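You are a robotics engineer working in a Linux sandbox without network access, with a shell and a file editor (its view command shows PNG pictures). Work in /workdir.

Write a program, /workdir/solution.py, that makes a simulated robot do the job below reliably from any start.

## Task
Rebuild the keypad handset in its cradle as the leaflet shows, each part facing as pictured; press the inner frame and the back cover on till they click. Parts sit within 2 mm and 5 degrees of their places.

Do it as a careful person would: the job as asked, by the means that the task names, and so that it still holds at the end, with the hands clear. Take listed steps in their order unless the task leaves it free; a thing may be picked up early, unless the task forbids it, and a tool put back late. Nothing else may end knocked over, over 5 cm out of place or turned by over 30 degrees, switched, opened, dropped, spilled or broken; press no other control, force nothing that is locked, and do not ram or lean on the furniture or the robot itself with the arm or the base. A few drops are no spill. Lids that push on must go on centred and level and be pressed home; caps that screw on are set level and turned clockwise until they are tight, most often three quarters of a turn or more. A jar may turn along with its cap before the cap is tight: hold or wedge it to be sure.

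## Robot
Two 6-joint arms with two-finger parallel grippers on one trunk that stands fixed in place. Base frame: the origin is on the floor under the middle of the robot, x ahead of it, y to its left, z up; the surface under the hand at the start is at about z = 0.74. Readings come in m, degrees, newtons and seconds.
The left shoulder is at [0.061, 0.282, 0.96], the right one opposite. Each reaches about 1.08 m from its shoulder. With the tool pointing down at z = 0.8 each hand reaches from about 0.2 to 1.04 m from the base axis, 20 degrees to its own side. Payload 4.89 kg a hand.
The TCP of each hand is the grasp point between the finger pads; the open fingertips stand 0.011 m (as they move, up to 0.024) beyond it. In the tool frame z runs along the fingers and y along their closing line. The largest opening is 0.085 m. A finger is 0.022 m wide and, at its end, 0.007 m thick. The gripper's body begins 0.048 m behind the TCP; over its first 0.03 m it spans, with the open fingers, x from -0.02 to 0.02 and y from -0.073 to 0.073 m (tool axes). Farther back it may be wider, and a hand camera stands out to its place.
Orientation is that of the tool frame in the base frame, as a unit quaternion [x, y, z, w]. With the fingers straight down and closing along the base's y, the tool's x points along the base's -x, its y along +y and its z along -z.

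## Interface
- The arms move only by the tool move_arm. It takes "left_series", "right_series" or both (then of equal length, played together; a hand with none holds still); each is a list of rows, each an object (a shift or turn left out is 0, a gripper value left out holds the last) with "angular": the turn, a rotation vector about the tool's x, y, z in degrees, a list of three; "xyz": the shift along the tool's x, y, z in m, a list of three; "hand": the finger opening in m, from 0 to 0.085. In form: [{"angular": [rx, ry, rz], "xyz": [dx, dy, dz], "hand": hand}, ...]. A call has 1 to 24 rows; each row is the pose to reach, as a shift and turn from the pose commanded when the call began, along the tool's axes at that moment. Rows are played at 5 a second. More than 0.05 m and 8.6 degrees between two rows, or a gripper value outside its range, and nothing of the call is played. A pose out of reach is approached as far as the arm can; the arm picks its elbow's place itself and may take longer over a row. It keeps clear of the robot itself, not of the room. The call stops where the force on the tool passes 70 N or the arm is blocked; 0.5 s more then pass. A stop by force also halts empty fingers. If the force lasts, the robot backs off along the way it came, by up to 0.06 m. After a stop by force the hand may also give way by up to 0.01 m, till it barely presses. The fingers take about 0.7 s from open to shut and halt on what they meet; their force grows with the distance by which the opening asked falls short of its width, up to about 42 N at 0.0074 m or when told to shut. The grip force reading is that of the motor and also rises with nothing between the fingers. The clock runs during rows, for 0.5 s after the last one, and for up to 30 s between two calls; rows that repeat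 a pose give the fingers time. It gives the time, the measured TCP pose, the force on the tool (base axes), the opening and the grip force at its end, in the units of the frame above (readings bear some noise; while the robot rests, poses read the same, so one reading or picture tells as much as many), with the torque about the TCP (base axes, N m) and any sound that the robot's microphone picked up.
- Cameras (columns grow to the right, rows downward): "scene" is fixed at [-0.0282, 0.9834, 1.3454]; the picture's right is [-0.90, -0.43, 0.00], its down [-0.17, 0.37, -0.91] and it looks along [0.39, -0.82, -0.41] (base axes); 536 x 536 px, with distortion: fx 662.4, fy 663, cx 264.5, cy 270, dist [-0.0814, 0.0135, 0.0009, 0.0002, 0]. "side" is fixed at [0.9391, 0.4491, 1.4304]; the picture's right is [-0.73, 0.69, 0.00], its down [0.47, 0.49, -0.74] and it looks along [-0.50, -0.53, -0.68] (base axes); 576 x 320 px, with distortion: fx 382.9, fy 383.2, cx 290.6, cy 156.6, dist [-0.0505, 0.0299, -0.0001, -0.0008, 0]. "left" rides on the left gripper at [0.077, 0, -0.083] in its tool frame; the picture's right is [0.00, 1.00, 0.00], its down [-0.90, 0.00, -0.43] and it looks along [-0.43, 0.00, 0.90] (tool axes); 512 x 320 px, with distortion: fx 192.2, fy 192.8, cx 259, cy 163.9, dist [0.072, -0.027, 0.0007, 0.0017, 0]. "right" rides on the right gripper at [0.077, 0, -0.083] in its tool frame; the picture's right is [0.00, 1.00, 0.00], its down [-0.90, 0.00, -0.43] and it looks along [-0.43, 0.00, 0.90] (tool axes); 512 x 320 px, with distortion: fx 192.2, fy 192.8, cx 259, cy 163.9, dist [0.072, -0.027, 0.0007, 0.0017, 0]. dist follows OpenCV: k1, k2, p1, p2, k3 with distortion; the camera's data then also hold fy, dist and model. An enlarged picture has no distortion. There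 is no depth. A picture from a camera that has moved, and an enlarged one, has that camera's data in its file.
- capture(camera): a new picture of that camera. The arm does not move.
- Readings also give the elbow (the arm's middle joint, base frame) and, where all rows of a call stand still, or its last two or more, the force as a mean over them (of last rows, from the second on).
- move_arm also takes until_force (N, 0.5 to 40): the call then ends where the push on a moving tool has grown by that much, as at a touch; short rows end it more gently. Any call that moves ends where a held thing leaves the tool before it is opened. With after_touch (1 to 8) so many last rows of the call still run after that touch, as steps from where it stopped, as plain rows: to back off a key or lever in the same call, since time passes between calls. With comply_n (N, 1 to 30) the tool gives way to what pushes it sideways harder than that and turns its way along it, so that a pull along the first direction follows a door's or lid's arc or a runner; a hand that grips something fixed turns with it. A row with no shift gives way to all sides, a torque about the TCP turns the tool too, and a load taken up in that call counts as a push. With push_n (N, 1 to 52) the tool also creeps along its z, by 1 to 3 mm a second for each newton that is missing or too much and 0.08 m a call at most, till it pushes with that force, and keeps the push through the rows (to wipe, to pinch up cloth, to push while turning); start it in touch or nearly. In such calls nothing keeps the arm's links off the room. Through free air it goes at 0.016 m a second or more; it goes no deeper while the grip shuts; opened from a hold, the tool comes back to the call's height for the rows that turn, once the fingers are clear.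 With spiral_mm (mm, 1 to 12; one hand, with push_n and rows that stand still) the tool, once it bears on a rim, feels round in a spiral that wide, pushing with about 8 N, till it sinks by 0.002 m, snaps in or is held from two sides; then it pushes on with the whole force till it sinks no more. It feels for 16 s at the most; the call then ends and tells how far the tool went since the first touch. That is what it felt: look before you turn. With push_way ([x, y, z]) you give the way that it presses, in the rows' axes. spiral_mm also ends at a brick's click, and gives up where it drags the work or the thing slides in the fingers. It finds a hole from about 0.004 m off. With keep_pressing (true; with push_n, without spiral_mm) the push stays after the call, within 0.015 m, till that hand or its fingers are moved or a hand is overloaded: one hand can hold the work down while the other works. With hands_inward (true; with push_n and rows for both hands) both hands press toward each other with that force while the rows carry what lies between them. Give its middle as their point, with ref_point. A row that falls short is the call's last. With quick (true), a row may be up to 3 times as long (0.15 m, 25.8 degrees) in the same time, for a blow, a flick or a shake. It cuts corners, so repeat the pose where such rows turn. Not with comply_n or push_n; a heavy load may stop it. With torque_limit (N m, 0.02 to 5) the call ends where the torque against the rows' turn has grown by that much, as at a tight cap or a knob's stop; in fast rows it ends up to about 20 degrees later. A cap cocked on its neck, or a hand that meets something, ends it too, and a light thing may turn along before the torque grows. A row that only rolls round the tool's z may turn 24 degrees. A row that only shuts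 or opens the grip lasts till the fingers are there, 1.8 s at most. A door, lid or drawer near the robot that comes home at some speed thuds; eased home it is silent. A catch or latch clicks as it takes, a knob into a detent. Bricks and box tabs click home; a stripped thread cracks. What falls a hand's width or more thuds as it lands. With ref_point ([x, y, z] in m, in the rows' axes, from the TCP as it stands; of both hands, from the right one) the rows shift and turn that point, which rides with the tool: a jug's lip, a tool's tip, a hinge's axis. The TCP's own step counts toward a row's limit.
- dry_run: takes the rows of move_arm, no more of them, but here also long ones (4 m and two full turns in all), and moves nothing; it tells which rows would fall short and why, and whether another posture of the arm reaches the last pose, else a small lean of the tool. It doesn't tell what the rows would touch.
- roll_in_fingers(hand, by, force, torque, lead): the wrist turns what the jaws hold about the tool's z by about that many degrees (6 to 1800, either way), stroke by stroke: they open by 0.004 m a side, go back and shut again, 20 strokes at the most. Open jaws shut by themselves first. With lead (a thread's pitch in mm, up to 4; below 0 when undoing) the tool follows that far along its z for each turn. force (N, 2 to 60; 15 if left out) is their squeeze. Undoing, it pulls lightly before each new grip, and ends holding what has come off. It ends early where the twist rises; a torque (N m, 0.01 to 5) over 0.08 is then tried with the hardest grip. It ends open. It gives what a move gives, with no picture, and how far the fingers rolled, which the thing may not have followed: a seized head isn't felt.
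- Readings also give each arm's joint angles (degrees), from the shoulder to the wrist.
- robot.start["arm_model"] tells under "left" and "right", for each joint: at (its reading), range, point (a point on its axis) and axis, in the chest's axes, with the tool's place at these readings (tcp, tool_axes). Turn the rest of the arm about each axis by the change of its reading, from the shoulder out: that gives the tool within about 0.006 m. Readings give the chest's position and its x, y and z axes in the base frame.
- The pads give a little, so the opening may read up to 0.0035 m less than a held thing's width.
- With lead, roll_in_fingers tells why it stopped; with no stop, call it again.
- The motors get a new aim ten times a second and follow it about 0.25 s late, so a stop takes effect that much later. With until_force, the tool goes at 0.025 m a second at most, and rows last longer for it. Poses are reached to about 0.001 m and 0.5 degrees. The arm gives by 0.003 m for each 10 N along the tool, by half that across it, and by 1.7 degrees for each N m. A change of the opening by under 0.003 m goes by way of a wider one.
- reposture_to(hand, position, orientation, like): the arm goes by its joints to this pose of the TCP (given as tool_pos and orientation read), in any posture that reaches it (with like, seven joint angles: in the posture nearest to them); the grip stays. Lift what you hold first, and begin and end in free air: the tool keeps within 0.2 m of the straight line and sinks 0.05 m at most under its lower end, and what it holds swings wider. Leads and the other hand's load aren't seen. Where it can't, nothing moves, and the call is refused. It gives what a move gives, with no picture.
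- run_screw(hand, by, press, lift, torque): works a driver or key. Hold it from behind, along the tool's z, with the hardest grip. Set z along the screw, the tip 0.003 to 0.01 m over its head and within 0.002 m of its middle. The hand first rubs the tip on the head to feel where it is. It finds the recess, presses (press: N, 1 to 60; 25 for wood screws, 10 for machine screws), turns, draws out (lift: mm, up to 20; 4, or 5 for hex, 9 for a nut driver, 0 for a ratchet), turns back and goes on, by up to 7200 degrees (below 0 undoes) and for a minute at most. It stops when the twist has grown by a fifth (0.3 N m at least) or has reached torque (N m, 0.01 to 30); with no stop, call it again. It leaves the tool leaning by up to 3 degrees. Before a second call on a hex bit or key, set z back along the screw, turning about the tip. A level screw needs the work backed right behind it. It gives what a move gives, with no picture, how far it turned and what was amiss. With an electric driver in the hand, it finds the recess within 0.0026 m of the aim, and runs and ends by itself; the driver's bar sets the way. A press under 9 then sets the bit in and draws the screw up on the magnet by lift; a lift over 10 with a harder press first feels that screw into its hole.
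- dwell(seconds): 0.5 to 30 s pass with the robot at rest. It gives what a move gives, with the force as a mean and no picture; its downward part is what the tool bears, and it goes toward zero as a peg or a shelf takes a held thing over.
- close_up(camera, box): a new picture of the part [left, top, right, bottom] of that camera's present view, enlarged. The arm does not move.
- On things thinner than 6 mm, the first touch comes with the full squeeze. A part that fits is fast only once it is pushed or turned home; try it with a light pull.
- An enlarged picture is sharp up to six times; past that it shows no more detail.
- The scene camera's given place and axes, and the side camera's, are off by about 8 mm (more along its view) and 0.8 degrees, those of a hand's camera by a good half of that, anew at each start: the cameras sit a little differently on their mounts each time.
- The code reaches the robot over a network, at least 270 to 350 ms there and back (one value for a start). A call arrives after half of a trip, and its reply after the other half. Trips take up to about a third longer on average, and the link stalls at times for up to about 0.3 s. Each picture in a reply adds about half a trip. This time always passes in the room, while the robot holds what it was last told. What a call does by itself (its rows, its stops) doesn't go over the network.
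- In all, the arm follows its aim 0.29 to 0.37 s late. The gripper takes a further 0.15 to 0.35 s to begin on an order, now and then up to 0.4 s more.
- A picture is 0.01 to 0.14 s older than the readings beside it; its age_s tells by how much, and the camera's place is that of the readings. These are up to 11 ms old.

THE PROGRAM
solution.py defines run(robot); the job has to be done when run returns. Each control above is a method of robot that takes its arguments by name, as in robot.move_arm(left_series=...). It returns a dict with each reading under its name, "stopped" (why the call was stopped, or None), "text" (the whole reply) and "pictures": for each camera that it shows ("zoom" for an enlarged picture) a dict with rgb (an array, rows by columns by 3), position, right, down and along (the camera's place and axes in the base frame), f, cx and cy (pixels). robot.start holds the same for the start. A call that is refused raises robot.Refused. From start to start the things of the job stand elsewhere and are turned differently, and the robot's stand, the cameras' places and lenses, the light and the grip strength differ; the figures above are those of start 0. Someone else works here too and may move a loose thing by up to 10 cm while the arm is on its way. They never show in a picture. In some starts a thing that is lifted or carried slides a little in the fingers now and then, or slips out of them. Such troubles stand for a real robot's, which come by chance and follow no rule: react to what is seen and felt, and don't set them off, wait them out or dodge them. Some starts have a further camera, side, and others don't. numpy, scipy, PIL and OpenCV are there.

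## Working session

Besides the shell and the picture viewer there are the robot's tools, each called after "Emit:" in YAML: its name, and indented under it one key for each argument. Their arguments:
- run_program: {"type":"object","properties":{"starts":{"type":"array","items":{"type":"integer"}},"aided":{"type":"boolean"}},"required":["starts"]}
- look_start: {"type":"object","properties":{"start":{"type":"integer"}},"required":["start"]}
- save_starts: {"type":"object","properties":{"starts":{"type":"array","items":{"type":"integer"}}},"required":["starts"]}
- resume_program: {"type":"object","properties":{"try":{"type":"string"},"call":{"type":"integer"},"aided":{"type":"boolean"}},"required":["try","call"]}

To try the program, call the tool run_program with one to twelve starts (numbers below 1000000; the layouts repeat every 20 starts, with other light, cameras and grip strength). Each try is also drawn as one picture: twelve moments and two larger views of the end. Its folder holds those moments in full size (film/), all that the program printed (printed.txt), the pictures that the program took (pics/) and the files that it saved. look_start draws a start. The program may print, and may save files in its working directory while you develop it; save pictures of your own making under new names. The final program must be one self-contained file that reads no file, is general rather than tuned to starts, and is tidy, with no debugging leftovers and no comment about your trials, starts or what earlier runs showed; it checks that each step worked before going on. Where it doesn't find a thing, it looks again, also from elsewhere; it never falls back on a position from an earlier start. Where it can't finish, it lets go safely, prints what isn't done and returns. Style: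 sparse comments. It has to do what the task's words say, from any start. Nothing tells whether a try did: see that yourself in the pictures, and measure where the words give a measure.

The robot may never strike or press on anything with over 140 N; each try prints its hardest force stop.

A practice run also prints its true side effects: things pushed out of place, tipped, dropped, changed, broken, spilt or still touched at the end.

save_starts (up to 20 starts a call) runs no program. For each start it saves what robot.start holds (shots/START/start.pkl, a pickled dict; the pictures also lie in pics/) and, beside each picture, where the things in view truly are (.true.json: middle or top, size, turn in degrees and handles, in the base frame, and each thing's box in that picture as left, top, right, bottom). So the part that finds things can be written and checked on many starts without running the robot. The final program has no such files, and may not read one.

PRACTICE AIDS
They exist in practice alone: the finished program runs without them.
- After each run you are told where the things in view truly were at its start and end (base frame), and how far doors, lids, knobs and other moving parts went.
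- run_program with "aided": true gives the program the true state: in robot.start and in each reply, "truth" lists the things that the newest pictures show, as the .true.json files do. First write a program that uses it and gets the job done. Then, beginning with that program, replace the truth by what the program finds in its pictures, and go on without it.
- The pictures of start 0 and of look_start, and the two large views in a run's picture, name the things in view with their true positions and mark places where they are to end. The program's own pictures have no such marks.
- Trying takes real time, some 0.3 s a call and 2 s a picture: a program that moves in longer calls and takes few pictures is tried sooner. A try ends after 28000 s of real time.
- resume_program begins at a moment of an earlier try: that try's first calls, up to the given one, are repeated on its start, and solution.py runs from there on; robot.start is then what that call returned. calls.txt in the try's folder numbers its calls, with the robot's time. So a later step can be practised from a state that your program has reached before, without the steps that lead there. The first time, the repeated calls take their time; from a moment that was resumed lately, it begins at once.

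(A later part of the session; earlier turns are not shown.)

```bash
cd /workdir && ls dev && wc -l dev/vision.py dev/arm.py dev/job.py dev/debug.py && cat dev/build.sh dev/buildx.sh && cat dev/job.py
```

```text
arm.py
arm_v2.py
arm_v3.py
arm_v4.py
base.py
build.sh
buildx.sh
cal0.py
d0.npy
debug.py
digest.py
e1.py
e2.py
e3.py
e4.py
e5.py
e6.py
e7.py
e8.py
e9.py
geo.py
job.py
job_v1.py
job_v2.py
job_v3.py
job_v4.py
job_v5.py
mkres.py
mont.py
ov.py
res.py
show.sh
stitch.py
sub.py
t1.py
t2.py
t3.py
t4.py
t5.py
t6.py
t7.py
vision.py
vision_v2.py
vision_v3.py
vision_v4.py
  379 dev/vision.py
  166 dev/arm.py
  564 dev/job.py
   64 dev/debug.py
 1173 total
cd /workdir; cat dev/vision.py dev/arm.py dev/job.py dev/debug.py > solution.py; python3 -m py_compile solution.py
cd /workdir; cat dev/vision.py dev/arm.py dev/job.py dev/$1 dev/debug.py > solution.py; python3 -m py_compile solution.py


# ---------------------------------------------------------------- the job

TABLE = 740.0
MAT_TOP, STAND_TOP = -13.9, -6.9  # from the front shell's underside
FINGER = 22.0
ATTEMPTS = 8


class Grip:
    """A way to hold a part, with the fingertips at the height tip from its underside.

    A hand that leans holds with the corners of its fingers, which fit between walls that stand close.
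    """

    def __init__(self, part, tip, turn=0, along=0.0, lean=0):
        self.width = part.size[0 if turn == 90 else 1]
        self.depth = part.size[2] - tip
        middle = pose(rz=turn) * pose(along, 0, tip + FINGER / 2 * np.sin(np.radians(lean)))
        self.hands = [middle * pose(rz=way) * pose(ry=lean) * pose(z=reach(self.width)) for way in (0, 180)]

    def lowest_tip(self, hand, spread=8):
        return hand(np.c_[box(0, 0, FINGER, self.width + spread), np.full(8, -reach(self.width))])[:, 2].min()


class Step:
    """Where a part goes in the front shell's frame, and how it is handled.

    Heights are from the part's underside: rim is that of the walls round its seat, and floor that of whatever
    stops the fingertips there. spot is where it may be pressed: along it, how high, and with the hand how turned.
    """

    def __init__(self, part, side, x, z, rim, floor, spot, snaps=False, **grip):
        self.part, self.side, self.seat = part, side, pose(x, 0, z)
        self.rim, self.floor, self.snaps = rim, floor, snaps
        self.spot = pose(spot[0], 0, spot[1] + reach(0), rz=spot[2])
        self.large, self.thin = part.radius > 50, part.size[2] < 1
        self.grip = Grip(part, **grip)
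        self.spare_grips = [Grip(part, -2, turn, along * part.size[1 if turn == 90 else 0])
                            for along in (0, 0.3, -0.3) for turn in ((90, 0) if part.period else (90, 45, 135, 0))
                            if not (self.large and turn)]


STEPS = [
    Step(EARPIECE, 'left', 48.5, 2.0, rim=1.6, floor=1.9, spot=(-1.5, 2.8, 90), tip=-2.6, turn=90),
    Step(DISPLAY, 'left', 19.6, 2.0, rim=1.6, floor=0.0, spot=(0, 2.9, 0), tip=-2.5),
    Step(KEYPAD, 'left', -25.9, 2.0, rim=1.6, floor=0.0, spot=(0, 2.9, 0), tip=-2.5),
    Step(BOARD, 'left', 0.0, 5.3, rim=4.2, floor=-3.3, spot=(0, 1.0, 0), tip=-4.1),
    Step(MOTOR, 'left', 33.25, 6.5, rim=1.5, floor=1.5, spot=(0, 3.0, 0), tip=-2.0),
    Step(CAMERA, 'left', 47.7, 6.5, rim=1.5, floor=1.5, spot=(0, 6.2, 0), tip=-1.0, along=2.8),
    Step(FRAME, 'right', 0.0, 6.5, rim=7.0, floor=-4.5, spot=(-4.35, 1.25, 0), snaps=True, tip=-3.8),
    Step(SPEAKER, 'right', -43.0, 7.5, rim=1.5, floor=1.3, spot=(0, 3.95, 90), tip=-1.5, along=-7.7, lean=30),
    Step(SIM, 'right', -4.35, 7.5, rim=1.4, floor=1.2, spot=(0, 1.05, 0), tip=-4.5),
    Step(BATTERY, 'right', -4.3, 8.85, rim=4.5, floor=0.65, spot=(0, 5.25, 0), tip=-0.3),
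    Step(COVER, 'right', 0.0, 1.8, rim=12.5, floor=0.0, spot=(0, 14.2, 0), snaps=True, tip=3.5),
]


def level(place):
    return pose(*place.p, rz=place.yaw)


def handset(steps, hiding):
    """What shows of the shell and the parts of these steps, away from the seats of those in hiding."""
    patches = SHELL.patches + [(outline + step.seat.p[:2], z + step.seat.p[2], colour, sharp and index > 0)
                               for step in steps for index, (outline, z, colour, sharp) in enumerate(step.part.patches)]
    hidden = [(step.seat.p[:2], step.part.size[:2] / 2 + 2.5) for step in hiding]
    model = Part('handset', SHELL.size, sorted(patches, key=lambda patch: patch[1]), hidden=hidden)
    model.starts = [pose(x, y) for x in (0, -4, 4) for y in (0, -3, 3)]
    return model


class Load:
    """A part in the fingers, and its pose in the hand's frame."""

    def __init__(self, arm, step, held):
        self.arm, self.step, self.part = arm, step, step.part.mark
        view = self.view(held)
        give = 1.0 if step.large else 0.001
        place, score = fit(self.part, view.hand * held, [view], (30, 30, give, 0.001, give, 0.3))
        note('load', (held.inv() * view.hand.inv() * place), score, arm.opening)
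        if score < 0.3:
            raise Miss('it is not in the fingers as planned')
        self.first = self.held = view.hand.inv() * place
        self.slide = np.zeros(3)
        self.scale = np.clip(120 / self.part.radius, 2, 8)
        _, mask, half = self.part.paint(self.scale, margin=0)
        self.mask = cv2.erode(mask, np.ones((5, 5)), borderValue=0)[..., None] * np.ones(3, np.float32)
        self.half = half / self.scale
        self.looks = self.texture(view, self.slide)

    def view(self, held):
        if abs(self.arm.opening - self.step.grip.width) > 1.6:
            raise Miss('the fingers do not hold it')
        return self.arm.look_at(self.part, self.arm.at * held, 12)

    def slid(self, slide):
        """Its pose after it has moved ahead, up and nose down between the pads."""
        middle = self.first((0, 0, self.part.face))
        return pose(*(middle + (slide[0], 0, slide[1])), ry=slide[2]) * pose(*-middle) * self.first

    def texture(self, view, slide):
        image = tones(view.plan(view.hand * self.slid(slide) * pose(z=self.part.face), self.half, self.scale)[0])
        fine, coarse = (cv2.GaussianBlur(image * self.mask, (0, 0), s) / (cv2.GaussianBlur(self.mask, (0, 0), s) + 1e-6)
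                        for s in (1.3, 5))
        detail = ((fine - coarse) * self.mask).ravel()
        return detail / norm(detail)

    def check(self):
        """Looks whether the part has slid, and follows it if so."""
        view = self.view(self.held)
        alike = lambda slide: float(self.texture(view, slide) @ self.looks)
        cost = lambda slide: ((slide / (6, 50, 10 + 3000 / self.part.radius)) ** 2).sum() - alike(slide)
        guesses = [self.slide]
        if alike(self.slide) < 0.6:
            guesses += [np.array([0, z, pitch]) for z in np.arange(-9, 3, 0.6) for pitch in range(-16, 17, 2)]
        start = min(guesses, key=cost)
        corners = start + np.vstack([np.zeros(3), 0.3 * np.eye(3)])
        self.slide = minimize(cost, start, method='Nelder-Mead',
                              options={'initial_simplex': corners, 'xatol': 0.03, 'fatol': 1}).x
        note('SLID' if norm(self.slide) > 1 else 'in hand', self.slide, alike(self.slide), alike(np.zeros(3)), self.arm.opening)
        if alike(self.slide) < 0.3:
            raise Miss('it has turned in the fingers')
        self.held = self.slid(self.slide)
        return view.hand * self.held


class Job:
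    def __init__(self, robot):
        self.robot = robot
        self.arms = {side: Arm(robot, side) for side in ('left', 'right')}
        self.arm = None
        self.middle = np.array([520.0, 0.0])
        self.cruise = TABLE + 100
        self.shell = None
        self.done = []
        self.stands = {}

    # ------------------------------------------------------------ getting ready

    def mat_middle(self):
        x, y = np.meshgrid(np.arange(200, 900, 10.0), np.arange(-600, 600, 10.0), indexing='ij')
        grid = np.stack([x, y, np.full_like(x, TABLE + 8)], -1)
        votes = np.zeros(x.shape)
        for picture in self.robot.start['pictures'].values():
            colours, inside = View(picture, given_eye(picture)).sample(grid)
            tone = tones(colours)
            votes += inside & (tone[..., 1] < -0.2) & (tone[..., 2] < -0.05)
        green = cv2.morphologyEx((votes > 0).astype(np.uint8), cv2.MORPH_CLOSE, np.ones((9, 9)))
        green = cv2.morphologyEx(green, cv2.MORPH_OPEN, np.ones((7, 7)))
        count, labels, stats, _ = cv2.connectedComponentsWithStats(green)
        return grid[labels == 1 + stats[1:, 4].argmax()].mean(0)[:2] if count > 1 else self.middle

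    def park(self, arm):
        arm.travel(pose(470, self.middle[1] + arm.sign * 380, TABLE + 280), TABLE + 150)

    def use(self, side):
        """Makes this the working arm, with the other out of its way."""
        if self.arm is not self.arms[side]:
            self.park(self.arms['left' if side == 'right' else 'right'])
            self.arm = self.arms[side]
        return self.arm

    def survey(self, x, y, half):
        self.arm.travel(pose(x + 10, y, TABLE + 220), self.cruise, opening=85)
        corners = box(x, y, 2 * half[0], 2 * half[1])
        return self.arm.look(np.c_[corners, np.full(8, TABLE + 15)], 0)

    def find_shell(self):
        for shift in ((0, 0), (0, 150), (0, -150), (-120, 0), (80, 0)):
            x, y = self.middle + shift
            view = self.survey(x, y, (110, 150))
            alike, shell = match(SHELL, view, pose(x, y, TABLE + 24), (100, 140))[0]
            note('shell', alike, shell)
            if alike > 0.45:
                self.middle = shell.p[:2]
                return shell
        raise Trouble('the front shell was not found')

    def calibrate(self, guess):
        """Finds the camera's true mount from views of the front shell and a touch of its floor."""
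        arm, views = self.arm, []
        for x, y, z, yaw in ((55, 0, 75, 0), (-10, 0, 50, 0), (30, 45, 60, 0),
                             (0, -60, 55, -90), (0, 5, 45, -90), (0, 30, 55, 80)):
            arm.travel(guess * pose(x, y * arm.sign, z, rz=yaw * arm.sign), guess.p[2] + 45, opening=85)
            views.append(arm.look(guess(np.c_[box(-3, 0, 88, 36), np.full(8, 2)]), 10))
            if len(views) == 1:
                seen = search(SHELL, guess, views[0], 25, FLAT)[0]
                guess = pose(*seen.p[:2], guess.p[2], rz=seen.yaw)
        edges = []
        for view in views:
            place = match(SHELL, view, guess.moved(z=2), (25, 25), np.arange(-3, 4, 1.5), scale=2)[0][1]
            for freedom, span in ((FLAT, 3.0), (FREE, 2.0)):
                place, score = fit(SHELL, place, [view], freedom, span)
            note('calib view', score)
            if score > 0.85:
                edges.append((view, find_edges(SHELL, place, view, 0.5)))
        if len(edges) < 4:
            raise Miss('the front shell was not seen well enough')

        def errors(x, floor=None):
            mount, shell = CAMERA_MOUNT * pose(*x[:6]), guess * pose(*x[6:9], rz=x[9])
            off = np.concatenate([misfit(v, e, shell, v.hand * mount) for v, e in edges])
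            height = mount.p[2] - CAMERA_MOUNT.p[2] if floor is None else shell.p[2] + SHELL.face - floor
            return np.r_[off, x[:6] / 50, 100 * height]

        x = least_squares(errors, np.zeros(10)).x
        spot = guess * pose(*x[6:9], rz=x[9]) * pose(19.5, 0, SHELL.face + reach(0))
        arm.travel(spot.moved(z=25), guess.p[2] + 45, opening=0)
        if arm.go(spot.moved(z=-25), step=2.2, rest=0, until_force=2, comply_n=8):
            raise Miss('the front shell was not felt where it was seen')
        arm.touch(3)
        floor = arm.at.p[2] - reach(0)
        arm.go(arm.at.moved(z=25), rest=0)
        x = least_squares(errors, x, args=(floor,)).x
        note('calib', x, guess * pose(*x[6:9], rz=x[9]), np.std(errors(x, floor)), floor, np.median(arm.offsets, 0))
        if np.std(errors(x, floor)) > 0.4:
            raise Miss('the views of the front shell do not agree')
        arm.mount = CAMERA_MOUNT * pose(*x[:6])
        return guess * pose(*x[6:9], rz=x[9])

    def prepare(self):
        self.middle = self.mat_middle()
        self.use('right')
        shells = [self.find_shell()]
        for side in ('right', 'left'):
            self.use(side)
            shells.append(self.again(3, lambda: self.calibrate(shells[-1])))
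        self.shell = Pose((*shells[2].p[:2], (shells[1].p[2] + shells[2].p[2]) / 2), shells[2].R)
        self.cruise = self.shell.p[2] + 52

    def again(self, times, action):
        for attempt in range(1, times + 1):
            try:
                return action()
            except Miss as miss:
                note('MISS', miss)
                if attempt == times:
                    raise
                self.let_go()

    def let_go(self):
        """Sets down what the hand may hold, and lifts it clear."""
        arm = self.arm
        if arm.loaded:
            arm.go(Pose((*arm.at.p[:2], TABLE), arm.at.R), step=4, rest=0, until_force=2)
            arm.release()
        if arm.at.p[2] < self.cruise:
            arm.go(Pose((*arm.at.p[:2], self.cruise), arm.at.R), step=15)

    # ------------------------------------------------------------ finding things

    def inspect(self, part, guess, ahead=45, margin=18):
        """A close picture from above."""
        height = max(guess.p[2] + 45 + 0.35 * part.radius, self.cruise)
        self.arm.travel(pose(guess.p[0] + ahead, guess.p[1], height), self.cruise, opening=70)
        return self.arm.look_at(part, guess, margin)

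    def track(self, hiding=()):
        """Follows the handset, which has some play in its cradle."""
        arm, model = self.arm, handset(self.done, list(hiding))
        if arm.loaded:
            turn = level(arm.at).R
            arm.travel(Pose(self.shell.p + 55 * turn[:, 0] + (0, 90 * arm.sign, 80), turn), self.cruise)
            view = arm.look_at(model, self.shell)
        else:
            view = self.inspect(model, self.shell, margin=8)
        place, score = fit(model, self.shell, [view], LEVEL, 3.0)
        note('track' + ' aside' * arm.loaded, self.shell.inv() * place, score, place.p)
        if score > 0.35:
            self.shell = level(Pose((*place.p[:2], self.shell.p[2]), place.R))
        return score > 0.35

    def find_handset(self):
        """Follows the handset, and looks all round for it if it is gone from its place."""
        if self.track():
            return
        model, last = handset(self.done, []), self.shell
        view = self.survey(*last.p[:2], (170, 150))
        for _, self.shell in match(model, view, last * pose(z=model.face), (110, 110), np.arange(-30, 31, 3), count=3):
            if self.track():
                self.middle = self.shell.p[:2]
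                return
        self.shell = last
        raise Miss('the handset was not found')

    def locate(self, step, aside, lost):
        """Looks for the part where it was lost, if so, and then all over the table."""
        part, sign = step.part, self.arms[step.side].sign
        rest = self.shell.p[2] + (MAT_TOP if part is COVER else STAND_TOP)
        areas = [] if lost is None else [(self.arm.side, lost, np.array([60, 80]))]
        areas += [('left' if y * sign > 0 else 'right', self.middle + (x - aside, y * sign + aside), np.array([120, 170]))
                  for x, y in ((0, 210), (0, 20), (0, 400), (-160, 200), (0, -210), (-160, -200), (0, -400))]
        for side, (x, y), half in areas:
            self.use(side)
            view = self.survey(x, y, half + (20, 40))
            found = match(part, view, pose(x, y, rest + part.face), half, count=3)
            note('----', part.name, [(round(a, 2), b.p, round(b.yaw)) for a, b in found])
            for guess in (guess for alike, guess in found if alike > 0.2):
                views = [self.inspect(part, guess, ahead) for ahead in (45, 0)]
                place = find(part, [guess, guess * pose(rz=180)][:1 + (part.period == 360)], views, 12)
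                if place is not None:
                    return self.rested(step, place, views)
        raise Miss('it was not found')

    def rested(self, step, place, views):
        """The pose made level, if the part lies flat on a stand or on the mat."""
        part = step.part
        if part.period < 360:
            place = place * pose(rz=wrap(place.yaw, part.period or 0.01) - place.yaw)
        for top in (STAND_TOP, MAT_TOP):
            height = self.shell.p[2] + top
            if abs(place.p[2] - height - 0.3) < 1.8 and place.tilt < np.clip(60 / part.radius, 1.5, 5):
                place = fit(part, level(Pose((*place.p[:2], height), place.R)), views[:1])[0]
                if top == STAND_TOP:
                    self.stands.setdefault(step, place)
        note('LIES', place)
        return place

    def measure(self, step):
        """Where the part lies, from its seat; None if it is not about there."""
        part, seat = step.part.mark, self.shell * step.seat
        views = [self.inspect(part, seat, ahead) for ahead in (0, 45)]
        place = find(part, [seat], views[::-1], 9, swing=24)
        note('RESULT', part.name, place and seat.inv() * place)
        if place is not None and (seat.inv() * place).p[2] > -3:
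            return seat.inv() * place

    # ------------------------------------------------------------ fitting a part

    def hand_for(self, step, grip, place):
        """The hand's pose on the part, turned so that the wrist stays in range at both ends of the way."""
        return min(grip.hands, key=lambda h: max(abs(self.arm.wrist(p * h)) for p in (place, self.shell * step.seat)))

    def reach_for(self, step, grip, place):
        """The hand's pose on the part, raised as far as the ground under it requires."""
        hand = place * self.hand_for(step, grip, place)
        underside = place(np.c_[box(0, 0, *step.part.size[:2]), np.zeros(8)])[:, 2].min()
        lift = min(self.shell.p[2] + MAT_TOP, underside) - grip.lowest_tip(hand, 22)
        return hand.moved(*(place.R[:, 2] * max(lift, 0) / place.R[2, 2]))

    def pick(self, step, place):
        """Takes the part by the first grip that finds room. Gives its pose in the hand, and if that fits its seat."""
        arm, part = self.arm, step.part
        depth = lambda grip, hand: part.size[2] - grip.lowest_tip(place.inv() * hand)
        grips = [step.grip] + step.spare_grips * (step in self.stands)
        grips.sort(key=lambda grip: -min(round(depth(grip, self.reach_for(step, grip, place)), 1), 2.4))
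        for grip in grips:
            above = (place * self.hand_for(step, grip, place)).moved(*(place.R[:, 2] * (grip.depth + 7)))
            arm.travel(above, self.cruise, opening=grip.width + 8)
            place, score = fit(part, place, [arm.look_at(part, place)], NEAR if step.large else LEVEL)
            note('before', place, score, grips.index(grip), grip is step.grip, grip.width)
            if score < 0.45:
                raise Miss('it is no longer where it was seen')
            goal = self.reach_for(step, grip, place)
            if not arm.settle(goal, 0.7, 0.45):
                note('met something', arm.at.p - goal.p, arm.force, depth(grip, arm.at))
            if -1 < depth(grip, arm.at) < 2.4:
                arm.touch(1.5, goal.p[2] - 1.5)
            if depth(grip, arm.at) > min(1.5, 0.6 * part.size[2]):
                break
            arm.go(above, step=10, rest=0)
        else:
            raise Miss('the fingers found no room beside it')
        # A firm pinch on a narrow edge would squeeze the part out.
        deep = depth(grip, arm.at)
        arm.grip(grip.width - np.clip(deep + 0.3, 1.2, 3))
        arm.loaded = True
        held = Pose((arm.at.inv() * place).p * (1, 0, 1), self.hand_for(step, grip, place).inv().R)
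        note('gripped', arm.opening, arm.squeeze, deep)
        return held, grip is step.grip and (deep > min(grip.depth - 1, 4.4) or step not in self.stands)

    def lift(self, step, held):
        """Raises the part till it and the fingers clear the handset. Gives the height at which to carry it."""
        arm = self.arm
        top = max([SHELL.size[2]] + [done.seat.p[2] + done.part.size[2] for done in self.done])
        height = self.shell.p[2] + top + 7 + max(0, -step.grip.lowest_tip(held.inv())) + held.inv().p[2]
        dip = step.part.radius * np.sin(np.radians((arm.at * held).tilt))
        arm.go(Pose((*arm.at.p[:2], max(height, arm.at.p[2] + 12) + dip), arm.at.R), step=10, rest=0)
        return height

    def set_back(self, step, held):
        """Lays the part on its stand, where it can be gripped well."""
        arm, hand = self.arm, self.stands[step] * held.inv()
        arm.travel(hand.moved(z=8), self.lift(step, held))
        arm.settle(hand.moved(z=1), 0.6, 0.6)
        note('SETBACK', arm.at.p - hand.p, arm.opening, arm.squeeze)
        arm.release()

    def put(self, step, load, retry):
        arm = self.arm
        above = lambda height: (seat * load.held.inv()).moved(z=height)
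        gap = lambda: max(0, step.floor - step.grip.lowest_tip(load.held.inv()))
        deep = lambda: (seat.inv() * load.check()).p[2] < gap() + 1.2 + step.snaps
        carry = self.lift(step, load.held)
        for attempt in range(3):
            if step.large and (attempt or retry):
                self.track()
            seat = self.shell * step.seat
            arm.travel(above(max(step.rim, gap()) + 7), carry)
            load.check()
            if gap() > step.rim:
                # The fingers find no room lower down, so the part falls the last few millimetres.
                arm.settle(above(gap() + 0.9), 0.3, 0.7, tries=10)
                note('DROP', seat.inv() * arm.at * load.held, (arm.at * load.held).p, arm.force, arm.stopped)
                break
            arm.settle(above(step.rim + 1.5), 0.4, 0.8)
            arm.touch(2)
            if deep() or attempt == 2:
                break
            note('WIGGLE', seat.inv() * arm.at * load.held, arm.force)
            arm.wiggle()
            arm.touch(2)
            if deep():
                break
        note('down', seat.inv() * arm.at * load.held, arm.force, arm.snaps)
        arm.release()

    def press(self, height, snaps):
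        """Presses till it clicks, or shows by its height that it has."""
        arm = self.arm
        for force in (8, 15, 25):
            arm.push(force, np.zeros((8, 2)))
            note('press', force, arm.force, arm.at.p[2] - height, arm.snaps - snaps)
            if arm.snaps > snaps:
                break
        arm.push(2, np.zeros((8, 2)))
        note('pressed', arm.at.p[2] - height)
        return arm.snaps > snaps or arm.at.p[2] < height + 0.35

    def seated(self, step, off, snaps, slack):
        """Whether the part looks and feels to be down in its place. One with catches is pressed home."""
        arm, seat = self.arm, self.shell * step.seat
        if np.abs(off.p[:2]).max() > (5 if step.large else 1.6) or abs(off.yaw) > 4 or off.tilt > 3 + 8 * slack:
            return False
        height = (seat * step.spot).p[2]
        spot = level(seat * off) * step.spot * pose(rz=0 if arm.sign > 0 or not step.spot.yaw else 180)
        arm.travel(spot.moved(z=10), self.cruise, opening=0)
        arm.settle(spot.moved(z=3), 0.7, 1, tries=2)
        arm.touch(2.5, height - 2)
        home = -1.5 < arm.at.p[2] - height < 0.45 + slack + 1.3 * step.snaps
        note('FEEL' if home else 'HIGH', step.part.name, arm.at.p[2] - height, arm.force)
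        if home and step.snaps:
            home = self.press(height, snaps)
        arm.go(arm.at.moved(z=15), step=5, rest=0)
        return home

    def shift(self, step, off):
        """Closes the fingers on the seat's middle line to square the part, and slides it along into place."""
        arm, seat = self.arm, self.shell * step.seat
        hold = self.hand_for(step, step.grip, seat)
        hold = hold.moved(z=max(0, step.floor + 0.4 - step.grip.lowest_tip(hold)))
        along = hold.R[:2, 0] / norm(hold.R[:2, 0])
        along = along * (along @ off.p[:2])
        start = seat * pose(*along) * hold
        room = 2 * norm(off.p[:2] - along) + FINGER * abs(np.sin(np.radians(off.yaw))) + 5
        arm.travel(start.moved(z=step.rim + 8), self.cruise, opening=step.grip.width + room)
        arm.settle(start, 0.5, 0.45)
        arm.grip(step.grip.width - 1.2)
        note('SHIFT', step.part.name, arm.at.p - start.p, arm.force, arm.opening, arm.squeeze)
        arm.settle(Pose((*(seat * hold).p[:2], arm.at.p[2]), start.R), 0.3, 0.7)
        arm.release()

    def nudge(self, step, off):
        """Slowly pushes in the edge that sticks out most, with a fingertip that rides on the rails beside the seat."""
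        arm, size = self.arm, step.part.size
        corners = off(np.c_[box(0, 0, *size[:2]), np.zeros(8)])

        def excess(side):
            out = side.R[:, 1]
            return (corners @ out).max() - abs(size @ out) / 2 * (1 - (off.R @ out)[2])

        side = max((pose(rz=turn) for turn in (0, 90, 180, 270)), key=excess)
        out, edges = side.R[:, 1], corners @ side.R[:, 1]
        opening, middle = np.ptp(edges) + 2.6, (edges.max() + edges.min()) / 2
        start = self.shell * step.seat * side * pose(3.7, middle, step.rim + reach(opening))
        end = start * pose(y=abs(size @ out) / 2 - 0.6 - opening / 2 - middle)
        start = min((start, start * pose(rz=180)), key=lambda hand: abs(arm.wrist(hand)))
        arm.travel(start.moved(z=10), self.cruise, opening=opening)
        arm.settle(start.moved(z=2.5), 0.5, 0.6)
        arm.touch(1.5, start.p[2] - 1)
        note('NUDGE', out, arm.at.p - start.p, arm.force, arm.opening, end.p - start.p)
        arm.push(1.5, np.outer(np.minimum(np.arange(1, 19) / 16, 1), (end.p - arm.at.p)[:2]))
        note('nudged', arm.at.p - end.p, arm.force)
        arm.settle(arm.at.moved(z=12), tries=1)

    def bed(self, step, snaps):
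        """Sees to it that a part that lies at its seat gets all the way in."""
        for attempt in range(5):
            off = self.measure(step)
            if off is None:
                return False
            if self.seated(step, off, snaps, 0.06 * attempt):
                return True
            if step.large and attempt == 2:
                return False
            try:
                (self.nudge if step.thin else self.shift)(step, off)
            except Miss as miss:
                note('MISS', miss)
                self.arm.release()
            if not step.large:
                self.track([step])
        return False

    def fetch(self, step, attempt, lost):
        """Brings the part to its seat, or to its stand if it cannot be gripped well where it lies."""
        self.use(step.side)
        off = self.measure(step) if attempt else None
        if off is None:
            if not (attempt and step.large):
                self.find_handset()
            place = self.locate(step, 25 * (attempt % 3), lost)
        elif step.thin and norm(off.p[:2]) < 5:
            return
        else:
            place = self.shell * step.seat * off
        held, fits = self.pick(step, place)
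        if fits:
            self.put(step, Load(self.arm, step, held), attempt > 0)
        else:
            self.set_back(step, held)

    def install(self, step):
        snaps, lost = {arm: arm.snaps for arm in self.arms.values()}, None
        for attempt in range(ATTEMPTS):
            try:
                self.fetch(step, attempt, lost)
            except Miss as miss:
                note('MISS', miss)
                self.let_go()
            lost = self.arm.at.p[:2]
            if self.again(3, lambda: self.bed(step, snaps[self.arm])):
                return
        raise Trouble(f'the {step.part.name} could not be brought into its place')

    def centre(self, home):
        """Slides the closed handset back to where it stood, if it has crept in its cradle."""
        self.shell = home
        for _ in range(2):
            off = self.measure(STEPS[-1])
            if off is None or not 1.3 < norm(off.p[:2]) < 6:
                break
            self.shift(STEPS[-1], off)

    def run(self):
        try:
            self.prepare()
            home = self.shell
            for step in STEPS:
                self.install(step)
                self.done.append(step)
            self.centre(home)
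        except (Trouble, self.robot.Refused) as trouble:
            missing = ', '.join(step.part.name for step in STEPS if step not in self.done)
            print(f'Stopped: {trouble}. Not fitted: {missing or "nothing"}.')
            note('STOPPED', trouble)
            self.let_go()
        self.park(self.arm)


def run(robot):
    Job(robot).run()
```

```bash
cd /workdir && cat dev/arm.py && cat dev/debug.py && cat dev/e7.py dev/e9.py dev/digest.py
```

```text
# ---------------------------------------------------------------- the arms
# A hand's frame lies at its TCP, with z up and x ahead when the fingers point down and close along y.

FLIP = np.diag([-1.0, 1.0, -1.0])
CAMERA_MOUNT = Pose((-76.85, 0, 82.7), pose(ry=-25.47).R @ np.array([[0, 1, 0], [1, 0, 0], [0, 0, -1]]))


class Trouble(Exception):
    """The job cannot go on."""


class Miss(Trouble):
    """An attempt went wrong and may be made again."""


def reach(opening):
    """How far the fingertips stand beyond the TCP."""
    return np.sqrt(57.0 ** 2 - ((opening - 12.3) / 2) ** 2) - 32.9


def given_eye(picture):
    axes = np.array([picture['right'], picture['down'], picture['along']]).T
    return Pose(1000 * np.array(picture['position']), Rotation.from_matrix(axes).as_matrix())


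class Arm:
    def __init__(self, robot, side):
        self.robot, self.side = robot, side
        self.sign = 1 if side == 'left' else -1
        self.lens = robot.start['pictures'][side]
        self.mount = CAMERA_MOUNT
        self.offsets = []
        self.snaps = 0
        self.loaded = False
        self.base = 1000 * np.array(robot.start['arm_model'][side]['point'][0][:2])
        self.read(robot.start)

    def read(self, reply):
        turn = Rotation.from_quat(reply[self.side + '_orientation']).as_matrix()
        self.at = Pose(1000 * np.array(reply[self.side + '_tool_pos']), turn @ FLIP)
        self.opening = 1000 * reply[self.side + '_opening']
        self.force = np.array(reply[self.side + '_wrist_force'])
        self.squeeze = reply[self.side + '_finger_force']  # DEBUG
        self.stopped = reply['stopped']
        self.listen(reply)

    def listen(self, reply):
        self.snaps += any(line.startswith('heard') and ('snap' in line or 'click' in line)
                          for line in reply['text'].splitlines())
        return reply

    def play(self, steps, opening=None, **options):
        rows = [{'xyz': (FLIP @ s[:3] / 1000).tolist(), 'angular': (FLIP @ s[3:]).tolist()} for s in steps]
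        if opening is not None:
            for row in rows:
                row['hand'] = float(np.clip(opening, 0, 85)) / 1000
        self.read(self.robot.move_arm(**{self.side + '_series': rows}, **options))
        if self.stopped and 'left the tool' in self.stopped:
            self.loaded = False
            raise Miss('it slipped out of the fingers')

    def heading(self, p):
        x, y = p[:2] - self.base
        return np.degrees(np.arctan2(y, x) + self.sign * np.arcsin(min(1.0, 127 / np.hypot(x, y))))

    def wrist(self, place):
        return wrap(place.yaw - self.heading(place.p))

    def go(self, goal, opening=None, step=35.0, rest=2, **options):
        """Straight to goal, turning the way that the wrist allows. False if the arm was stopped."""
        while True:
            spin = self.wrist(goal) - self.wrist(self.at) + self.heading(goal.p) - self.heading(self.at.p)
            legs = int(max(abs(spin) / 150, norm(goal.p - self.at.p) / step / 20)) + 1
            end = goal
            if legs > 1:
                end = Pose(self.at.p + (goal.p - self.at.p) / legs, pose(rz=spin / legs).R @ self.at.R)
            change = self.at.inv() * end
            change = np.r_[change.p, change.turn]
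            count = min(24 - rest, int(max(norm(change[:3]) / step, norm(change[3:]) / 8)) + 1)
            self.play([change * min(i / count, 1) for i in range(1, count + rest + 1)], opening, **options)
            if self.stopped or legs == 1:
                return not self.stopped

    def travel(self, goal, floor, opening=None):
        """To goal, by a way that keeps the TCP above floor."""
        if norm((goal.p - self.at.p)[:2]) > 6 or abs(wrap(goal.yaw - self.at.yaw)) > 10:
            if self.at.p[2] < floor - 2:
                self.go(Pose((*self.at.p[:2], floor), self.at.R), rest=0)
            if goal.p[2] < floor - 2:
                self.go(Pose((*goal.p[:2], floor), goal.R), opening, rest=0)
        if not self.go(goal, opening) or norm(goal.p - self.at.p) > 10:
            raise Miss(f'the {self.side} arm did not reach its pose')

    def settle(self, goal, lateral=0.4, vertical=0.6, tries=5):
        """Small compliant steps, until the reading is that near goal. False if the hand met something."""
        asked, rests = np.zeros(3), []
        for attempt in range(tries):
            change = self.at.inv() * goal
            askew = (np.abs(change.turn) > (0.6, 0.6, 0.42)).any()
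            if norm(change.p[:2]) <= lateral + 0.02 * attempt and abs(change.p[2]) <= vertical and not askew:
                break
            rests.append(self.at.p - asked)
            shift = goal.p - np.mean(rests[-4:], 0) - asked
            asked = asked + shift
            # The joints move in steps, so a short move is made by way of a longer one, with a slight lean.
            lean = np.copysign((0.2 + 0.03 * attempt, 0.15, 0), change.turn) * (attempt > 0)
            move = np.r_[self.at.R.T @ shift, change.turn if askew else lean]
            count = int(max(norm(shift) / 4, norm(change.turn) / 4)) + 1
            steps = [move * i / count for i in range(1, count + 1)]
            detour = [move + (0, 0, 2.5, 0, 0, 0)] * (norm(shift) < 1.5)
            self.play(detour + steps, comply_n=8, until_force=6)
            if self.stopped:
                return False
        return True

    def push(self, force, way):
        """Bears down with force along a way of sideways shifts."""
        steps = [np.r_[self.at.R.T @ (x, y, 0), 0, 0, 0] for x, y in way]
        self.play(steps, push_n=force, push_way=(FLIP @ -self.at.R[2]).tolist())

    def touch(self, force=2.0, deepest=-np.inf):
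        """Creeps down until the hand bears on something."""
        for _ in range(12):
            before = self.at.p[2]
            self.push(force, np.zeros((5, 2)))
            if (self.force[2] > force / 2 and before - self.at.p[2] < 0.4) or self.at.p[2] < deepest:
                break

    def wiggle(self):
        self.push(2, np.repeat([(0, 0), (1.3, 0), (0, 1.3), (-1.3, 0), (0, -1.3), (0, 0)], 3, axis=0))

    def grip(self, opening):
        self.play([np.zeros(6)] * 2, opening)

    def release(self):
        self.loaded = False
        self.grip(self.opening + 4.5)
        self.settle(self.at.moved(z=12), tries=1)

    def look(self, points=None, margin=8):
        """A picture from this hand, enlarged on the given points."""
        if points is None:
            picture = self.listen(self.robot.capture(camera=self.side))['pictures'][self.side]
        else:
            uv = View(self.lens, self.at * self.mount).project(points)
            size = np.array(self.lens['rgb'].shape[1::-1])
            low, high = np.clip(uv.min(0) - margin, 0, size), np.clip(uv.max(0) + margin, 0, size)
            half = size / 2 * np.clip(((high - low) / size).max(), 1 / 6, 0.95)
            middle = np.clip((low + high) / 2, half, size - half)
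            area = [int(round(v)) for v in (*(middle - half), *(middle + half))]
            picture = self.listen(self.robot.close_up(camera=self.side, box=area))['pictures']['zoom']
        hand = given_eye(picture) * CAMERA_MOUNT.inv()
        self.offsets.append(self.at.p - hand.p)
        hand.p = hand.p + np.median(self.offsets, 0)
        if norm(hand.p - self.at.p) < 0.6:
            hand.p = (hand.p + self.at.p) / 2
        self.at = hand
        view = View(picture, hand * self.mount)
        view.hand = hand
        return view

    def look_at(self, part, place, margin=8):
        corners = box(0, 0, *part.size[:2])
        return self.look(place(np.c_[corners, np.full(8, part.face)]), margin)


import pickle as _pickle, traceback as _tb
np.set_printoptions(precision=2, suppress=True, linewidth=250)
_LOG = open('log.txt', 'w')
_N = [0, 0.0]
_VIEWS = []
_TRUE = {}

def _fmt(a):
    if isinstance(a, (float, np.floating)): return f'{a:.2f}'
    if isinstance(a, Pose): return f'<{a.p} {a.turn}>'
    if isinstance(a, (list, tuple)): return '(' + ' '.join(_fmt(b) for b in a) + ')'
    return str(a)

def note(*a):
    print(f'[{_N[0]} v{len(_VIEWS) - 1} {_N[1]:.0f}s]', *[_fmt(b) for b in a], file=_LOG, flush=True)

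class _Spy:
    def __init__(self, robot):
        self._r, self.start, self.Refused = robot, robot.start, robot.Refused
        self._f = open('trace.txt', 'w')
    def __getattr__(self, name):
        def call(**kw):
            rep = getattr(self._r, name)(**kw)
            _N[0] += 1
            _N[1] = rep.get('time') or _N[1]
            if name == 'move_arm':
                side = 'left' if 'left_series' in kw else 'right'
                rows = kw[side + '_series']
                extra = [l for l in rep['text'].splitlines() if not l.startswith(('time', 'left_', 'right_', 'chest', 'left joints', 'right joints'))]
                print(_N[0], _N[1], side, len(rows), np.array(rows[-1]['xyz']) * 1000, np.array(rows[-1]['angular']), rows[-1].get('hand'), {k: v for k, v in kw.items() if 'series' not in k}, '->', np.array(rep[side + '_tool_pos']) * 1000, rep[side + '_wrist_force'], rep[side + '_opening'], rep[side + '_finger_force'], extra, file=self._f, flush=True)
                if extra and not (len(extra) == 1 and 'changed by as much' in extra[0]): note('   >>', extra)
            else:
                extra = [l for l in rep['text'].splitlines() if l.startswith(('heard', 'stopped'))]
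                if extra: note('   >>', extra)
                print(_N[0], name, kw, extra, file=self._f, flush=True)
                tr = rep.get('truth')
                if tr:
                    if isinstance(tr, dict): tr = tr.get('things', sum([v for v in tr.values() if isinstance(v, list)], []))
                    for t in tr:
                        key = (tuple(t.get('centre', t.get('top', ()))), t.get('yaw'), t.get('tilt'))
                        if _TRUE.get(t['name']) != key:
                            print('      TRUE', t['name'], np.array(key[0]) * 1000, key[1:], file=self._f, flush=True)
                            _TRUE[t['name']] = key
            return rep
        return call

_look = Arm.look
def _look2(self, *a, **k):
    v = _look(self, *a, **k)
    cv2.imwrite(f'v{len(_VIEWS):03d}.png', v.rgb[::-1, ::-1, ::-1].astype(np.uint8))
    _VIEWS.append(dict(f=v.f, centre=v.centre, dist=v.dist, eye=(v.eye.p, v.eye.R), hand=(v.hand.p, v.hand.R), side=self.side, opening=self.opening, offset=self.offsets[-1]))
    _pickle.dump(_VIEWS, open('views.pkl', 'wb'))
    return v
Arm.look = _look2

_run = run
def run(robot):
    try:
        _run(_Spy(robot))
    except Exception:
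        note(_tb.format_exc())
        raise

_put = Job.put
_tried = set()
_ONLY = None
def _put2(self, step, load, retry):
    rng = np.random.default_rng(int(abs(self.robot.start['left_tool_pos'][0]) * 1e4) + len(step.part.name) * 77 + int(step.width))
    seat = step.seat
    if step not in _tried and (rng.random() < 0.6 or _ONLY):
        a, r = rng.uniform(0, 6.28), rng.uniform(1.5, 3.5)
        off = pose(r * np.cos(a), r * np.sin(a), 0 if step.large else 1, rz=rng.uniform(-1, 1) * (2 if step.large else 6))
        if step.large and rng.random() < 0.4:
            self.shell = self.shell * off
            note('SHELLSAB')
        else:
            step.seat = seat * off
        note('SABOTAGE', step.part.name, off)
    _tried.add(step)
    try:
        _put(self, step, load, retry)
    finally:
        step.seat = seat
Job.put = _put2

_put = Job.put
_tried = set()
_ONLY = None
def _put2(self, step, load, retry):
    rng = np.random.default_rng(int(abs(self.robot.start['left_tool_pos'][0]) * 1e4) + len(step.part.name) * 77 + int(step.width))
    seat = step.seat
    if step not in _tried and (rng.random() < 0.6 or _ONLY):
        a, r = rng.uniform(0, 6.28), rng.uniform(1.5, 3.5)
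        off = pose(r * np.cos(a), r * np.sin(a), 0 if step.large else 1, rz=rng.uniform(-1, 1) * (2 if step.large else 6))
        if step.large and rng.random() < 0.4:
            self.shell = self.shell * off
            note('SHELLSAB')
        else:
            step.seat = seat * off
        note('SABOTAGE', step.part.name, off)
    _tried.add(step)
    try:
        _put(self, step, load, retry)
    finally:
        step.seat = seat
Job.put = _put2
_ONLY = True
STEPS[:] = [s for s in STEPS if s.part in (BOARD, FRAME, SIM, COVER)]
import re,glob,sys
for d in sorted(glob.glob(f'/workdir/runs/{sys.argv[1]}_start*'),key=lambda s:int(s.split('start')[1])):
    print('==',d.split('/')[-1]); line='';part=None
    for l in open(d+'/log.txt'):
        n=l[1:].split()[0] if l[0]=='[' else ''
        m=re.search(r'---- (.*?) \(\(',l)
        if m:
            if m[1]!=part:
                if re.search('SAB|NUDGE|MISS|SHIFT|HIGH|SLID|STOP|wig|met|None|Trace',line): print('  ',line)
                part=m[1]; line=f'{part[:7]}@{n}:'
            else: line+=' look'
        m=re.search(r'(SABOTAGE|RESULT) .*?<\[(.*?)\] \[(.*?)\]>',l)
        if m:
            p=[float(v) for v in (m[2]+' '+m[3]).split()]
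            line+=f' {m[1][:3]}({p[0]:.1f},{p[1]:.1f},t{(p[3]**2+p[4]**2)**.5:.0f},y{p[5]:.0f})'
        if 'RESULT' in l and 'None' in l: line+=' None'
        m=re.search(r'(FEEL|HIGH) \D+?(-?[\d.]+) \[',l)
        if m: line+=f' {m[1]}{m[2]}'
        if 'SHIFT' in l: line+=' SHIFT'
        if 'SHELLSAB' in l: line+=' SHELL'
        m=re.search(r'NUDGE \[(.*?)\]',l)
        if m: line+=' NUDGE('+','.join(f'{float(v):.0f}' for v in m[1].split()[:2])+')'
        m=re.search(r'track aside <\[(.*?)\].*> ([\d.]+)',l)
        if m: line+=' aside('+','.join(f'{float(v):.1f}' for v in m[1].split()[:2])+f' s{m[2]})'
        if 'WIGGLE' in l: line+=' wig'
        if 'met something' in l and 'MISS' not in l: line+=' met'
        m=re.search(r'SLID \[(.*?)\]',l)
        if m: line+=' SLID('+','.join(f'{float(v):.1f}' for v in m[1].split())+')'
        m=re.search(r'(MISS|STOPPED) (.*)',l)
        if m: line+=f' {m[1]}@{n}[{m[2][:28]}]'
        if 'Traceback' in l: line+=' Traceback'
    print('  ',line)
```

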